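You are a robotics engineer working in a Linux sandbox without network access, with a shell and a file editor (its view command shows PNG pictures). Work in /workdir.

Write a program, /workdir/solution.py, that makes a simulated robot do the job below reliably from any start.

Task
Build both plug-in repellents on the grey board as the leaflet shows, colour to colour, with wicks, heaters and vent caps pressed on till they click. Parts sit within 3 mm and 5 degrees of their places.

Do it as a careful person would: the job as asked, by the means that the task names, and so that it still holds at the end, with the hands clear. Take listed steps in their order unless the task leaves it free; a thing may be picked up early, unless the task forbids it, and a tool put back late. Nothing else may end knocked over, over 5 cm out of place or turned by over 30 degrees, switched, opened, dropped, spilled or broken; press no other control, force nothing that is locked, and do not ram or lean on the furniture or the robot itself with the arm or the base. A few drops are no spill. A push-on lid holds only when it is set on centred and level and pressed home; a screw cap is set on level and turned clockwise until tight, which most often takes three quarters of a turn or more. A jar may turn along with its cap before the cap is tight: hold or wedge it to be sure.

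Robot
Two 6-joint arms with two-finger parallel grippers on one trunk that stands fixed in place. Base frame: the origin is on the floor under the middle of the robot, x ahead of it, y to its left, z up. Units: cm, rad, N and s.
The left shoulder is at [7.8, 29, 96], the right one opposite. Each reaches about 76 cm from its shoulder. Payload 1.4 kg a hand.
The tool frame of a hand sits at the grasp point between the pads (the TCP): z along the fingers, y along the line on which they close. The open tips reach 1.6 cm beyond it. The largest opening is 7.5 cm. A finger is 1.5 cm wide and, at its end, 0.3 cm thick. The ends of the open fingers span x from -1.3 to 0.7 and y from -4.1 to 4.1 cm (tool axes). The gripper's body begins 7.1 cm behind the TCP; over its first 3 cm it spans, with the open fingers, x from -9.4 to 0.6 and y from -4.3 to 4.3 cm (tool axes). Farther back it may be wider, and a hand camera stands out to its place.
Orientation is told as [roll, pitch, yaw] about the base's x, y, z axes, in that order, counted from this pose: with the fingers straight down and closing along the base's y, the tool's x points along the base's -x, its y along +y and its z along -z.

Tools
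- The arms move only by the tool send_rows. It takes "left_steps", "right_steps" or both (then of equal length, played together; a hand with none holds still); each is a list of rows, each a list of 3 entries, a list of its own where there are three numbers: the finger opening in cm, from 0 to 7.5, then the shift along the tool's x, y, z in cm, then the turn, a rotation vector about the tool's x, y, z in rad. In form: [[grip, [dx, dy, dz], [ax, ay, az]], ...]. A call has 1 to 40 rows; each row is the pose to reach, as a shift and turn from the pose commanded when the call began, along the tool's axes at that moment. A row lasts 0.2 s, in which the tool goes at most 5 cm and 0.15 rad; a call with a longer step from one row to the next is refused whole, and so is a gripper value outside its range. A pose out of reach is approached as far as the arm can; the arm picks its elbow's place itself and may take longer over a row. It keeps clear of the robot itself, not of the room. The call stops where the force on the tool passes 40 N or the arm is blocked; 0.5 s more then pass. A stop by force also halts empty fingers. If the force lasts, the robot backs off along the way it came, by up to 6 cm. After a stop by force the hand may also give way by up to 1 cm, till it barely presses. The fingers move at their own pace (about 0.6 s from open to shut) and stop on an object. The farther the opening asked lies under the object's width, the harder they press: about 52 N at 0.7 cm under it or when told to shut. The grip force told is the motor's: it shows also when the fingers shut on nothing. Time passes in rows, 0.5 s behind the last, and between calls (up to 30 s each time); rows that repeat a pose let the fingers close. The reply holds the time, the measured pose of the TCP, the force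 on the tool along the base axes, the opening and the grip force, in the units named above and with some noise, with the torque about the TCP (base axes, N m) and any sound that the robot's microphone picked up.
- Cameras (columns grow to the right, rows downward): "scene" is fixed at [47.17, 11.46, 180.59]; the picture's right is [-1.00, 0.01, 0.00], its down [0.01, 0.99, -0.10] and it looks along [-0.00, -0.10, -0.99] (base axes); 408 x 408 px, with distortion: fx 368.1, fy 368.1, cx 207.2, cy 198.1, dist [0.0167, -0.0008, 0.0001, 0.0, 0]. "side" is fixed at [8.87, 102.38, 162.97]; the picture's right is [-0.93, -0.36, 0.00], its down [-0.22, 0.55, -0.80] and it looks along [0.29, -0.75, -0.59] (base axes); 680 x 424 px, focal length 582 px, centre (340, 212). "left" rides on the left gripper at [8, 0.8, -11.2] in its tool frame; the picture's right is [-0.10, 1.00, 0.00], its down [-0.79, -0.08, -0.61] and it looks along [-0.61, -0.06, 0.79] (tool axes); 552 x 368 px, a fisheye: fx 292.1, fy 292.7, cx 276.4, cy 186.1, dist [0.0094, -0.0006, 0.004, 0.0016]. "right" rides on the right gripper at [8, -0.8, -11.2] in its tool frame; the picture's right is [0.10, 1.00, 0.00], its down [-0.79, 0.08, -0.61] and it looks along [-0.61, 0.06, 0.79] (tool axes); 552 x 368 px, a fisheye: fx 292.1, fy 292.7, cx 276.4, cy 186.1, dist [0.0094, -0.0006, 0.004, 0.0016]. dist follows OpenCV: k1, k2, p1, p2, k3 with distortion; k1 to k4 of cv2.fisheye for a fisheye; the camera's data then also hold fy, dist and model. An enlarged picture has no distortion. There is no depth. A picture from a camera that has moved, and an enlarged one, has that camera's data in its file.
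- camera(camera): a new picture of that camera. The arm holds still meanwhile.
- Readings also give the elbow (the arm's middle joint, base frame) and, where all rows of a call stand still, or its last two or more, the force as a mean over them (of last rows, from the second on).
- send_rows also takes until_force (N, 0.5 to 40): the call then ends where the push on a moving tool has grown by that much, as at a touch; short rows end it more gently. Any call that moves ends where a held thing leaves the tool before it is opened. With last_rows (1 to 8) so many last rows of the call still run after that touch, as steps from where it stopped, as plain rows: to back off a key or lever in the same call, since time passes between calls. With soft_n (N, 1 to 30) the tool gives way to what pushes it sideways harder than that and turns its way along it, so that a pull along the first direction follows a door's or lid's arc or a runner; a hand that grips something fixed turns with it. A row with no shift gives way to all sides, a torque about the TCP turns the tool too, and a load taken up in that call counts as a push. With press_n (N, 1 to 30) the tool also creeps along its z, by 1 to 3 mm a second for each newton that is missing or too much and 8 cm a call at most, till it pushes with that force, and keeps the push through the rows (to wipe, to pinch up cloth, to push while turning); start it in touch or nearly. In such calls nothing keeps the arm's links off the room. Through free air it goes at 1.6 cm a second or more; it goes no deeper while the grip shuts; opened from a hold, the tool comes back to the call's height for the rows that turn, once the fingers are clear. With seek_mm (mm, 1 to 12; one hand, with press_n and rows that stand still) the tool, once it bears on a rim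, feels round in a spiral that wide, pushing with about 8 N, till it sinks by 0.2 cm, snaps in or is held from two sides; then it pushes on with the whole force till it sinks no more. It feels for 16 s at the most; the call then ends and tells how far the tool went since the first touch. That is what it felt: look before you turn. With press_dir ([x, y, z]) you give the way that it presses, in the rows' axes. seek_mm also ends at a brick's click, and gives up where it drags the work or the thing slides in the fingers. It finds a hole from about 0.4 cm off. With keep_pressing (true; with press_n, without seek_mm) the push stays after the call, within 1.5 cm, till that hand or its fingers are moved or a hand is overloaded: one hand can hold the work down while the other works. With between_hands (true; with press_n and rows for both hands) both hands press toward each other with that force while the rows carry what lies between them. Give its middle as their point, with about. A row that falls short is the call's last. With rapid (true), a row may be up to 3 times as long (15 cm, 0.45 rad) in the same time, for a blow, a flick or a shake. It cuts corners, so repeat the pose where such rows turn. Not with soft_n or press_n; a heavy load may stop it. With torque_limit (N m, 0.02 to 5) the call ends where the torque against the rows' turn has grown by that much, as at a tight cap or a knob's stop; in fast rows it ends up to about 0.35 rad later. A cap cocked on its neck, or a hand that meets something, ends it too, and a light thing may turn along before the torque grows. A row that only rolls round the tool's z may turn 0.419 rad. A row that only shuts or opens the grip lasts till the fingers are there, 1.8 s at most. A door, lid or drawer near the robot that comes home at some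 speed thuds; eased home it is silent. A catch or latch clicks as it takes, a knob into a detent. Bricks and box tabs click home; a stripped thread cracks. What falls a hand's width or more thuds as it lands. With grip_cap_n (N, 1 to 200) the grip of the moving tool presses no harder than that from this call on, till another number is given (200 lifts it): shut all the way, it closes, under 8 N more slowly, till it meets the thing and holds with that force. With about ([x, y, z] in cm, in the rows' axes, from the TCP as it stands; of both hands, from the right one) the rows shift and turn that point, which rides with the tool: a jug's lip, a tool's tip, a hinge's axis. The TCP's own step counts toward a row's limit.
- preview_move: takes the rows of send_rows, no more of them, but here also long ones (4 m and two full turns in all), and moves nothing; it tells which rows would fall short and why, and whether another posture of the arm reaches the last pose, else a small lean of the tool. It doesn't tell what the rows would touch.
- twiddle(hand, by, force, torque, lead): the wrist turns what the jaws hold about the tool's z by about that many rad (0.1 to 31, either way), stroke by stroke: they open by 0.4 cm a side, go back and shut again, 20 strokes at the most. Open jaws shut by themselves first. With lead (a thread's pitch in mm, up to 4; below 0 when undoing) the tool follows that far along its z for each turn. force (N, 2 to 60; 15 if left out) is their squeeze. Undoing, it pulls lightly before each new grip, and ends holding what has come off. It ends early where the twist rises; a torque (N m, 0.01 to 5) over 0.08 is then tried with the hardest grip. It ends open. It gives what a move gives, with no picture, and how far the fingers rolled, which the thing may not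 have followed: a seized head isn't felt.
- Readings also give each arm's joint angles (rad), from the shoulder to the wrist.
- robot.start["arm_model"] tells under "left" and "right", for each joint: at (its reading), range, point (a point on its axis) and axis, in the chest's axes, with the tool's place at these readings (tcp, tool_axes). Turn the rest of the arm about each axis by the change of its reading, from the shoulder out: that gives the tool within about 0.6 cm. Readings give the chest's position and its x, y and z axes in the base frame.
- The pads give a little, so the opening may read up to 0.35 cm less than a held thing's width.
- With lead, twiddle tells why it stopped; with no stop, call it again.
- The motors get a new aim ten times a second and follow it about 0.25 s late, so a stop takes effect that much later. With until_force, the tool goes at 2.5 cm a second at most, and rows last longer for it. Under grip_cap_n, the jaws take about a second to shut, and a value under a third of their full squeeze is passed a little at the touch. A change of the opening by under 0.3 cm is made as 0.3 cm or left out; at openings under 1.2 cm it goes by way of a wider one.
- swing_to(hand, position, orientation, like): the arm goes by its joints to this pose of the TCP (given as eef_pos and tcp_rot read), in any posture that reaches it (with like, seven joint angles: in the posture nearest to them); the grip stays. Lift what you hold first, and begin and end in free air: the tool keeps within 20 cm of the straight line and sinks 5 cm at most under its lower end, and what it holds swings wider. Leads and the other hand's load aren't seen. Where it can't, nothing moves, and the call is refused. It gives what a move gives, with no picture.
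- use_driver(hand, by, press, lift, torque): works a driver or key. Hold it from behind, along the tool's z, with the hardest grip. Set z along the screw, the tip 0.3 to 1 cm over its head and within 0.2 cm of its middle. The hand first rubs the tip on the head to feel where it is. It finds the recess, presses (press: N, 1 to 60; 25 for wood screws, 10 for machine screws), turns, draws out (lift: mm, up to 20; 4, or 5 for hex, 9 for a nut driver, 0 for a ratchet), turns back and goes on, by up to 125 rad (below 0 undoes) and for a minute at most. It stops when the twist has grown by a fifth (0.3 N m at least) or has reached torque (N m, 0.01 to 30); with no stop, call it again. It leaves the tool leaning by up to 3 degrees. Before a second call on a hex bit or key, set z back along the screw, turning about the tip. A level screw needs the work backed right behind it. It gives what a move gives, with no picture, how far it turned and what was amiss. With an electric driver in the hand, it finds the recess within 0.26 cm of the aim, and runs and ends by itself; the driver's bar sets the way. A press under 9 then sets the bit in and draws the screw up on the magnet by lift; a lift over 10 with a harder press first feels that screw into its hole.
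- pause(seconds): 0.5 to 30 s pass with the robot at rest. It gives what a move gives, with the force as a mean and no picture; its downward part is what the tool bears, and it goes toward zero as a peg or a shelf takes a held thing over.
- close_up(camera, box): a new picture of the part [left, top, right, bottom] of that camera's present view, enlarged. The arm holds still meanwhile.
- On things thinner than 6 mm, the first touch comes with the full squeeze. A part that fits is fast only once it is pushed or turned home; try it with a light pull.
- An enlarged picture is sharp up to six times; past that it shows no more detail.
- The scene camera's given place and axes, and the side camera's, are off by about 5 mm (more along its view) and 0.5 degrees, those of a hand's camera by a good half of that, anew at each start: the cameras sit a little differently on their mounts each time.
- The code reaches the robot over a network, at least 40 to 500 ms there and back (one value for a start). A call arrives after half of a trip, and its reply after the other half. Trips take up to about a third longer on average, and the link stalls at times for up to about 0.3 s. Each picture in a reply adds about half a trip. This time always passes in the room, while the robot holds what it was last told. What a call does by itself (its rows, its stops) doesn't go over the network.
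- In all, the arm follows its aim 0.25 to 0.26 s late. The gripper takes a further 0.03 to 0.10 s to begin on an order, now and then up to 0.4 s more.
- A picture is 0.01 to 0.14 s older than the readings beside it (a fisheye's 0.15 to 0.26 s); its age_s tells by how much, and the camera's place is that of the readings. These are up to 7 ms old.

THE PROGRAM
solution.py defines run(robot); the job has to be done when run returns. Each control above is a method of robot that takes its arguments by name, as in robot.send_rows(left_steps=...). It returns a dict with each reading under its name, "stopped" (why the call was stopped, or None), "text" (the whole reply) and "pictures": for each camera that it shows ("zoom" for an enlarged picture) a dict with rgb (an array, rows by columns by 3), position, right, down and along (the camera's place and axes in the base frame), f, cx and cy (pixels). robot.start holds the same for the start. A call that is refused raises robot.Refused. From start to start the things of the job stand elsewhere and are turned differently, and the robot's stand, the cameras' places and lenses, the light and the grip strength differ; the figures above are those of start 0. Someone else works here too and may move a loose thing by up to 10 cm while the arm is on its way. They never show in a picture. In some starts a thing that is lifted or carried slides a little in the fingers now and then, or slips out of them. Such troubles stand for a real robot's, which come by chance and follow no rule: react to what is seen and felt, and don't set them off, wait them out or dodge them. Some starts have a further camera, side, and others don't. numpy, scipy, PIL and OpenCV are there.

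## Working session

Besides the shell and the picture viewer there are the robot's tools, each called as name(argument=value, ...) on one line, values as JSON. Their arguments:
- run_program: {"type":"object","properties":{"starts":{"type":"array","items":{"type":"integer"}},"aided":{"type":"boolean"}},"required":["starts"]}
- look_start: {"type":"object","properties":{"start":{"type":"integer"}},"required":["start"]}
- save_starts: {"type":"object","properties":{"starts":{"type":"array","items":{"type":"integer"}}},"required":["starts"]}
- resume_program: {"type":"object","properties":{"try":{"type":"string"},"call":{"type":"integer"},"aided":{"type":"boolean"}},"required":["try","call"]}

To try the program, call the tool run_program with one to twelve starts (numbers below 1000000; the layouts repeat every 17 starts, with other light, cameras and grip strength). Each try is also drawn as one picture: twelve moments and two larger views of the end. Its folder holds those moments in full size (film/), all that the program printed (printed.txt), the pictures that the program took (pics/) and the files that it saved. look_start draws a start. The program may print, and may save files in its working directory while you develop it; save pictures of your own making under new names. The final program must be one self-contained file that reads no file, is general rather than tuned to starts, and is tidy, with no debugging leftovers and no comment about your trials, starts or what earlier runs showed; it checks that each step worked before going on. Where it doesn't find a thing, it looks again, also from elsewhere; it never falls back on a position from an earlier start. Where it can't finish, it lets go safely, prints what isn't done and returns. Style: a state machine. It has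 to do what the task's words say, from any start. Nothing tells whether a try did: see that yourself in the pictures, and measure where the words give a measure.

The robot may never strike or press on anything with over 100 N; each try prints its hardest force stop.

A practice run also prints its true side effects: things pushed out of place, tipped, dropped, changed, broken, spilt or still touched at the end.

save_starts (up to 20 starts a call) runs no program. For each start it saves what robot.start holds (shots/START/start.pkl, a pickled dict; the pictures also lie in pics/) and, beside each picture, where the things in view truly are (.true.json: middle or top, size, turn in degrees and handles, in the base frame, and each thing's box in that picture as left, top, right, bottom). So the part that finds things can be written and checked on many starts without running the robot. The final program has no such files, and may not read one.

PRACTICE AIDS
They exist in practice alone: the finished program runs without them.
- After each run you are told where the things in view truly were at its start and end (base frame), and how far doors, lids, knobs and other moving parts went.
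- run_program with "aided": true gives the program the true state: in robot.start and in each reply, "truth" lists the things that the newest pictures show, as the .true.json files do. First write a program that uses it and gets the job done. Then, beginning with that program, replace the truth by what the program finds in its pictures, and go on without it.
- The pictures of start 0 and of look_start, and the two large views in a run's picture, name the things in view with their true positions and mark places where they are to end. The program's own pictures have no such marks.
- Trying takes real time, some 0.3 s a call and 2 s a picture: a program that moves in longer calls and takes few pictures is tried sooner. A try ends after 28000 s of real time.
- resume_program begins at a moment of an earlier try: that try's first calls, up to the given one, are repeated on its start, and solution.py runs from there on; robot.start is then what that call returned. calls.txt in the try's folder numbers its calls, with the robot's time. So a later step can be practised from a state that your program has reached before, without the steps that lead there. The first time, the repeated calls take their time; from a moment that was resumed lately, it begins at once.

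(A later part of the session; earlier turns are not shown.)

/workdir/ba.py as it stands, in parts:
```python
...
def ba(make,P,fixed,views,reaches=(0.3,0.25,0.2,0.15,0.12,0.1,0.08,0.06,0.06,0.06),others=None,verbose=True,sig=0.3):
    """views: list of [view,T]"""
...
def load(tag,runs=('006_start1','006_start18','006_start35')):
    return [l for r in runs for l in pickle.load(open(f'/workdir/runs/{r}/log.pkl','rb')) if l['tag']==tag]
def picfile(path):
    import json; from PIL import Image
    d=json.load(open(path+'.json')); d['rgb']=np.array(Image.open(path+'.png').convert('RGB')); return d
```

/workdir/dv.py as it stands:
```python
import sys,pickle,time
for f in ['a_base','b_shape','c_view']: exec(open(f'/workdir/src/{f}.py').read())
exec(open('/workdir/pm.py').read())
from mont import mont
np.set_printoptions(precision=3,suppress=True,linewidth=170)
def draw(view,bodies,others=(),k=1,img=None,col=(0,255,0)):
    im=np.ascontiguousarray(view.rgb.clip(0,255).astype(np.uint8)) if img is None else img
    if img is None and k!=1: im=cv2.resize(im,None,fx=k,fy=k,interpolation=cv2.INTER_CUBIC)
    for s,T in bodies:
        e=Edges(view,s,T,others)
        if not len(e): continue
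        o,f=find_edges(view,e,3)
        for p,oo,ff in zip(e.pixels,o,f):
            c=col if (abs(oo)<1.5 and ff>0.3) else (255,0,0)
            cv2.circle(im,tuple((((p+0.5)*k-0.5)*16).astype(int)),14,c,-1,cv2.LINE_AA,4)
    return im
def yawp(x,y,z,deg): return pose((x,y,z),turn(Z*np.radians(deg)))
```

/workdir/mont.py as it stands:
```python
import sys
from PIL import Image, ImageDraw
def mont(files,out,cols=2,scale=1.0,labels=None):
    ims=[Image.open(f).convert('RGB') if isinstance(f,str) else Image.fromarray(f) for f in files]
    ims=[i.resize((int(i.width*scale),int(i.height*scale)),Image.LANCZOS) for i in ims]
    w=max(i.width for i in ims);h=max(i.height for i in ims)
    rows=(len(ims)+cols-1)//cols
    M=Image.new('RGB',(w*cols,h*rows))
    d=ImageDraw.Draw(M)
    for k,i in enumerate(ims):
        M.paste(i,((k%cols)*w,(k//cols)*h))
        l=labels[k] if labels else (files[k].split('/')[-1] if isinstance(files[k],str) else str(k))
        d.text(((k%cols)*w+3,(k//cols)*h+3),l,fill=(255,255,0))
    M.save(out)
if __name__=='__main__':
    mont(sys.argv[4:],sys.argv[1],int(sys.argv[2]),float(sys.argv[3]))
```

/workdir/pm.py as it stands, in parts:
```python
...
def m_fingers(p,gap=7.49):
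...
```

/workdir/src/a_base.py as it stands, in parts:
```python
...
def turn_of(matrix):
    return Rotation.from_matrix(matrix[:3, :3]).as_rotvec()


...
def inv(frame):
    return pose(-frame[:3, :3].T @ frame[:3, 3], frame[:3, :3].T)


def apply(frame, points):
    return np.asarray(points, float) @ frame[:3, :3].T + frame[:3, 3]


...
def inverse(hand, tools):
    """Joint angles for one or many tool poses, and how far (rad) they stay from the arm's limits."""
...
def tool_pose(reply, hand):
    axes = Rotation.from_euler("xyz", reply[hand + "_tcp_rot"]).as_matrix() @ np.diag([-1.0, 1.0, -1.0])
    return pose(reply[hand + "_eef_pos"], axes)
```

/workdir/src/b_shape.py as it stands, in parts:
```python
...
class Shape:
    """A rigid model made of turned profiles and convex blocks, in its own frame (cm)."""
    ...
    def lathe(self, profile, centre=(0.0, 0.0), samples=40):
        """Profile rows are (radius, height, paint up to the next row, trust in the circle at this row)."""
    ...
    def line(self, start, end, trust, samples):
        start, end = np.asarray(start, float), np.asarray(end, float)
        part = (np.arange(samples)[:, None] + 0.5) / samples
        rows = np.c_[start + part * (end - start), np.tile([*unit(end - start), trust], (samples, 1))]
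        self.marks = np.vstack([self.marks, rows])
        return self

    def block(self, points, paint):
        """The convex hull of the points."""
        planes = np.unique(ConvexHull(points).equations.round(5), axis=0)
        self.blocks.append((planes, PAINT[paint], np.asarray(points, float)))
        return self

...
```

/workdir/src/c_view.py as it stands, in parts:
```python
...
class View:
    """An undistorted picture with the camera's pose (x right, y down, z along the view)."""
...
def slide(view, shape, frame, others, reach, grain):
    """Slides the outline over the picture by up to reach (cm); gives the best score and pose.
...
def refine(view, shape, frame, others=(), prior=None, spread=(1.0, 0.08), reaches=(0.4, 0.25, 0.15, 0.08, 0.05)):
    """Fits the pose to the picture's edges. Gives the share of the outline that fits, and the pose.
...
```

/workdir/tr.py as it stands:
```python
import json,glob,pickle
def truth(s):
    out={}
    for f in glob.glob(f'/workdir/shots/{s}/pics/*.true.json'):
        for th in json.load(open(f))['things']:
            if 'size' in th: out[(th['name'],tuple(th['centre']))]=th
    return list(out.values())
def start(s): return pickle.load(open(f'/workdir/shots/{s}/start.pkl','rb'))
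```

```bash
cd /workdir; cat >> pm.py <<'EOF'
PB=dict(L=22,y0=-6.25,y1=6.25,zb=0.0,t=1.2,sl=10,sy0=1.08,sy1=5.87,H=6.4,rx=5.5,ry=-1.72,ro=2.35,ri=1.9,rh=2.5,ky=3.48,ko=2.0,ki=1.85,hx=0.95,hr=0.26)
def m_board(p):
    s=Shape().box((-p['L']/2,p['y0'],p['zb']),(p['L']/2,p['y1'],p['t']),'plate',0.3,(24,14,1))
    s.box((-p['sl'],p['sy0'],p['t']),(p['sl'],p['sy1'],p['H']),'white',1.0,(30,8,8))
    for x,c in ((-p['rx'],'orange'),(p['rx'],'blue')):
        s.lathe([(p['ro'],p['t'],c,0.6),(p['ro'],p['rh'],c,1),(p['ri'],p['rh'],c,1),(p['ri'],p['t'],c,0.4)],(x,p['ry']))
        s.lathe([(p['ko'],p['H']+0.005,c,1),(p['ki'],p['H']+0.005,c,1)],(x,p['ky']))
        for d in (-1,1): s.lathe([(p['hr'],p['H']+0.005,'hole',0.3),(0,p['H']+0.005,'hole',0)],(x+d*p['hx'],p['ky']))
    return s
PF=dict(xf=0.55,zt=1.6,xb=-0.64,t0=0.28,i0=0.0,t1=0.76,x1=-2.8,i1=0.03,t2=2.55,x2=-6.94,i2=0.2,z1=-1.03,z2=-5.4,ib1=0.05,ib2=0.41,xf2=0.6)
EOF
cat > t6.py <<'EOF'
from dv import *
B=m_board(PB); T0=yawp(53.5,15.6,74,-92); ims=[]
for run in ['008_start1']:
  for i,l in enumerate(pickle.load(open(f'runs/{run}/log.pkl','rb'))):
    r=l['read']; tool=tool_pose(r,'left'); s=''
    if l['pic']:
        v=View(l['pic']); O=[(m_fingers(PF,0),tool)]
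        sc,T=slide(v,B,T0,O,2.5,0.2); q,T=refine(v,B,T,O,spread=(2,0.1),reaches=(0.8,0.6,0.4,0.25,0.15,0.1))
        E=T0@inv(T); s=f"q{q:.2f} truetip {apply(E@tool,[0,0,1.6]).round(2)} drot {np.degrees(turn_of(E)).round(1)}"; ims.append(draw(v,[(B,T)],O))
    print(l['tag'][:5],apply(tool,[0,0,1.6]).round(2),np.degrees(inverse('left',tool)[0]).round(1)[1:5],r['left_wrist_force'],s)
mont([ims[i] for i in (0,6,12)],'v/a.png',3,1.0)
EOF
python3 t6.py
```

```text
above [47.81 15.53 76.97] [47.  82.8 39.9 -0.2] [0.0, -0.7, 1.3] q0.86 truetip [48.17 15.3  76.92] drot [-0.7  0.4  0.3]
touch [47.79 15.46 75.27] [48.8 83.7 37.2 -0.2] [-0.5, -0.8, 1.2] q0.86 truetip [48.13 15.28 75.19] drot [-0.7  0.3  0.3]
step [47.78 15.53 75.19] [48.9 83.7 37.2 -0.2] [-1.0, -0.3, 4.8] 
step [47.75 15.5  75.11] [49.  83.8 37.  -0.2] [0.0, 0.1, 13.6] 
step [47.71 15.53 75.02] [49.  83.8 37.  -0.2] [-1.3, -0.1, 18.1] q0.86 truetip [48.14 15.31 75.16] drot [-0.8  0.   0.3]
step [47.71 15.56 74.91] [49.3 83.7 37.1 -0.1] [-2.6, 0.3, 24.8] 
step [47.64 15.59 74.74] [49.5 83.8 37.  -0.2] [-2.4, 1.3, 30.3] 
up [47.73 15.49 76.91] [47.1 82.7 40.2 -0.2] [-0.2, -0.6, -1.2] 
press [47.67 15.59 74.97] [49.  84.  37.  -0.2] [-2.4, 0.7, 21.2] q0.87 truetip [48.09 15.34 75.15] drot [-0.8  0.   0.3]
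after [47.67 15.59 74.97] [49.  84.  37.  -0.2] [-2.4, 1.3, 20.7] 
up [47.69 15.58 85.71] [40.4 73.4 56.1 -0.1] [-0.4, 0.0, -0.3] 
above [48.21 15.25 76.93] [ 33.2 113.    2.3  -1. ] [-1.1, 0.4, 0.8] q0.66 truetip [48.52 15.12 77.07] drot [-0.6  0.3 -0.1]
touch [48.24 15.27 75.45] [ 35.5 113.5  -0.5  -1. ] [-0.8, -0.6, 1.1] q0.64 truetip [48.54 15.14 75.55] drot [-0.6 -0.4 -0.1]
step [48.24 15.33 75.34] [ 35.6 113.6  -0.7  -1.1] [-4.4, 0.8, 9.9] 
step [48.23 15.32 75.23] [ 35.8 113.5  -0.7  -1. ] [-7.9, 2.9, 20.2] 
step [48.21 15.38 75.12] [ 36.  113.4  -0.7  -1. ] [-12.7, 3.6, 30.7] q0.63 truetip [48.58 15.14 75.55] drot [-0.7 -0.8 -0.2]
up [48.28 15.32 78.06] [ 31.6 112.4   4.5  -1. ] [-0.4, -1.2, -1.3] 
press [48.14 15.38 75.24] [ 35.7 113.6  -0.5  -1. ] [-7.9, 2.3, 18.4] q0.63 truetip [48.5  15.17 75.56] drot [-0.7 -0.7 -0.2]
after [48.13 15.37 75.25] [ 35.7 113.6  -0.5  -1. ] [-7.1, 1.5, 19.8] 
up [48.18 15.35 86.46] [ 21.9 104.9  21.8  -0.9] [-0.1, -0.2, -1.7] 
above [47.76 16.61 77.12] [ 66.3  65.7  64.4 -39.8] [-0.8, 1.1, 1.2] q0.92 truetip [47.59 16.81 76.3 ] drot [-0.9  0.1  0.8]
touch [47.69 16.82 76.19] [ 67.7  65.9  63.3 -40.7] [1.5, -1.4, 0.4] q0.91 truetip [47.52 17.09 75.3 ] drot [-0.8  0.2  0.9]
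step [47.81 16.69 76.1 ] [ 68.2  65.1  63.6 -40.6] [-1.7, 0.5, 2.0] 
step [47.86 16.77 76.06] [ 68.6  64.8  63.9 -41.3] [-2.8, -0.3, 4.4] 
step [47.94 16.83 75.99] [ 69.1  64.7  63.7 -42.2] [-1.2, -4.0, 6.7] q0.90 truetip [47.79 17.1  75.29] drot [-0.7  0.2  0.7]
step [47.95 16.87 75.92] [ 69.3  64.6  63.7 -42.3] [-4.5, -0.9, 12.7] 
step [47.95 16.87 75.85] [ 69.6  64.2  64.1 -42.4] [-5.5, -1.6, 16.8] 
step [47.99 16.81 75.78] [ 69.8  64.   64.1 -42.6] [-6.4, -1.5, 21.2] 
step [47.98 16.8  75.74] [ 70.2  63.3  64.7 -42.6] [-6.6, -2.3, 25.8] q0.89 truetip [47.87 17.02 75.32] drot [-0.6 -0.   0.7]
up [47.93 16.63 77.31] [ 66.6  65.2  64.7 -40.6] [0.7, 0.3, -1.4] 
press [48.   16.79 75.82] [ 69.9  63.8  64.3 -42.5] [-4.8, -1.5, 20.7] q0.90 truetip [47.86 17.04 75.34] drot [-0.6  0.1  0.7]
after [47.99 16.78 75.84] [ 69.7  64.1  64.  -42.5] [-1.7, -3.1, 19.3] 
up [47.9  16.63 85.83] [ 57.3  62.6  76.5 -40.5] [1.0, -1.8, -1.5] 
```

View /workdir/v/a.png

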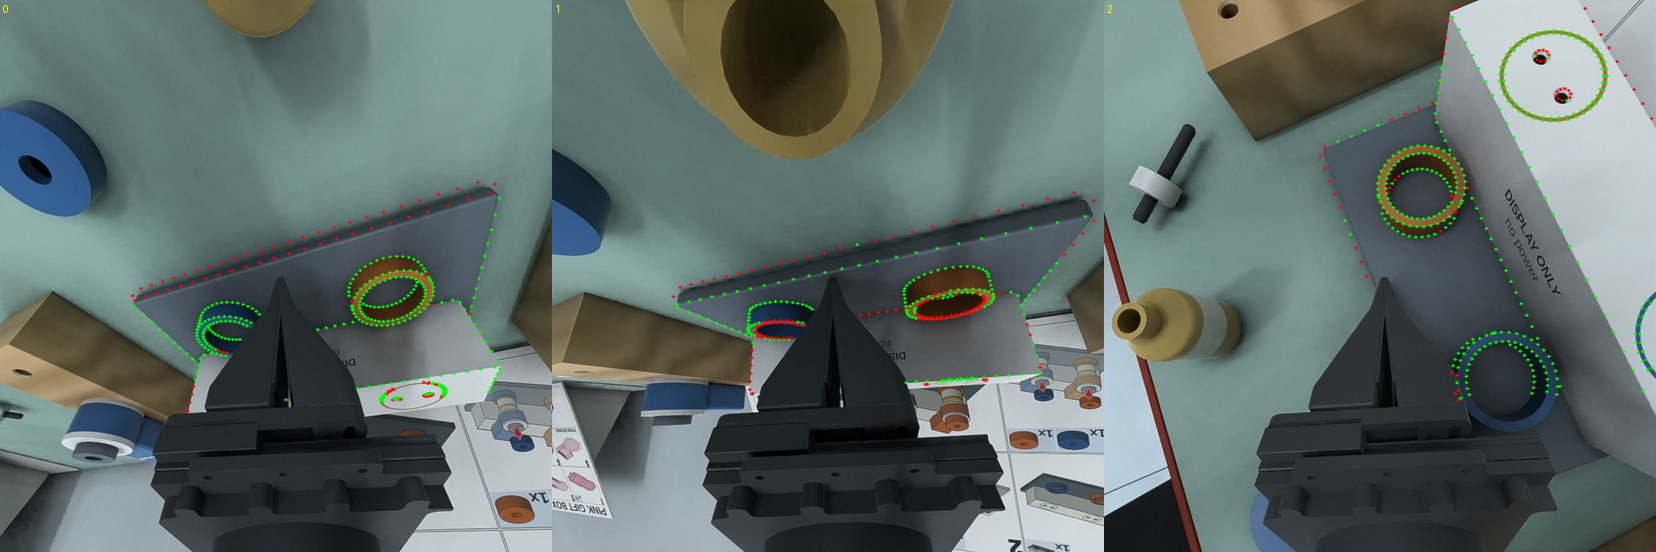

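```bash
cd /workdir
cat >> pm.py <<'EOF'
PBo=dict(R=1.8,z1=1.5,z2=3.3,z3=3.8,r4=1.7,z4=4.05,r5=1.05,z6=4.5,rn=0.8,z5=4.55,H=5.4,rh=0.54,ch=0.2,cz=0.15)
def m_bottle(p):
    R=p['R']
    return Shape().lathe([(0,0,'amber',0),(R-p['ch'],0,'amber',0.4),(R,p['cz'],'amber',0.4),(R,p['z1'],'white',1),(R,p['z2'],'amber',1),(R,p['z3'],'amber',0.01),(p['r4'],p['z4'],'amber',0.01),(p['r5'],p['z6'],'amber',0),(p['rn'],p['z5'],'amber',0.4),(p['rn'],p['H'],'amber',1),(p['rh'],p['H'],'amber',1),(p['rh'],4.0,'hole',0),(0,4.0,'hole',0)])
def m_leaf(p):
    s=Shape(); a=np.array([0,p['y0'],0.0]); b=np.array([0,p['y1'],26.5]); w=X*21
    s.block([a-w,a+w,b-w,b+w,a-w+Y*.3,a+w+Y*.3,b-w+Y*.3,b+w+Y*.3],'white')
    s.line(a-w,a+w,1,30).line(b-w,b+w,1,30).line(a-w,b-w,1,20).line(a+w,b+w,1,20)
    return s
EOF
cat > t3.py <<'EOF'
from ba import *
from tr import *
ims=[]
def prep(ls,S,T0,reach=2.5,others=()):
    out=[]
    for l in ls:
        v=View(l['pic']); sc,T=slide(v,S,T0,others,reach,0.15); q,T=refine(v,S,T,others,spread=(1,0.05),reaches=(0.5,0.4,0.3,0.2)); out.append([v,T])
    return out
PB.update(y0=-6.0,y1=6.5)
V=prep(load('board'),m_board(PB),yawp(53.5,15.6,74,-92),4)+prep([dict(pic=picfile(f'runs/002_start0/pics/00{i}_zoom')) for i in (8,9)],m_board(PB),yawp(53.1,6.1,74,105),3)
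P=ba(m_board,PB,['rx','H','ry'],V,reaches=(0.4,0.3,0.25,0.2,0.15,0.12,0.1,0.1,0.1)); ims.append(draw(V[-2][0],[(m_board(P),V[-2][1])]))
V=prep(load('bottle'),m_bottle(PBo),yawp(37,19.3,74,0)); P=ba(m_bottle,PBo,['H','R'],V,sig=0.05); ims.append(draw(V[1][0],[(m_bottle(P),V[1][1])]))
for s,c,yaw in ((10,(68.2,-8.7),-136),(9,(69,-2.1),-92)):
    v=View(start(s)['pictures']['scene']); S=m_leaf(dict(y0=-9.65,y1=4.0)); T=yawp(*c,74,yaw)
    ims.append(draw(v,[(S,T)],k=1.4))
for s in (10,13):
    ims.append(start(s)['pictures']['side']['rgb'][:,60:620])
mont(ims,'v/a.png',3,1.0)
EOF
python3 t3.py
```

```text
{'L': 21.887, 'y0': -6.019, 'y1': 6.47, 'zb': 0.063, 't': 1.224, 'sl': 9.988, 'sy0': 1.084, 'sy1': 5.867, 'H': 6.4, 'rx': 5.5, 'ry': -1.72, 'ro': 2.348, 'ri': 1.892, 'rh': 2.517, 'ky': 3.503, 'ko': 2.008, 'ki': 1.844, 'hx': 0.947, 'hr': 0.262} [0.11 0.09 0.12 0.14 0.13 0.12 0.17 0.12 0.13 0.14 0.17 0.16 0.13 0.16 0.11 0.11 0.14 0.15 0.14 0.11 0.16 0.13 0.18]
{'R': 1.8, 'z1': 1.628, 'z2': 3.42, 'z3': 3.801, 'r4': 1.715, 'z4': 4.038, 'r5': 1.05, 'z6': 4.5, 'rn': 0.791, 'z5': 4.598, 'H': 5.4, 'rh': 0.532, 'ch': 0.23, 'cz': 0.268} [0.19 0.11 0.13 0.23 0.17 0.13 0.18 0.13 0.13]
```

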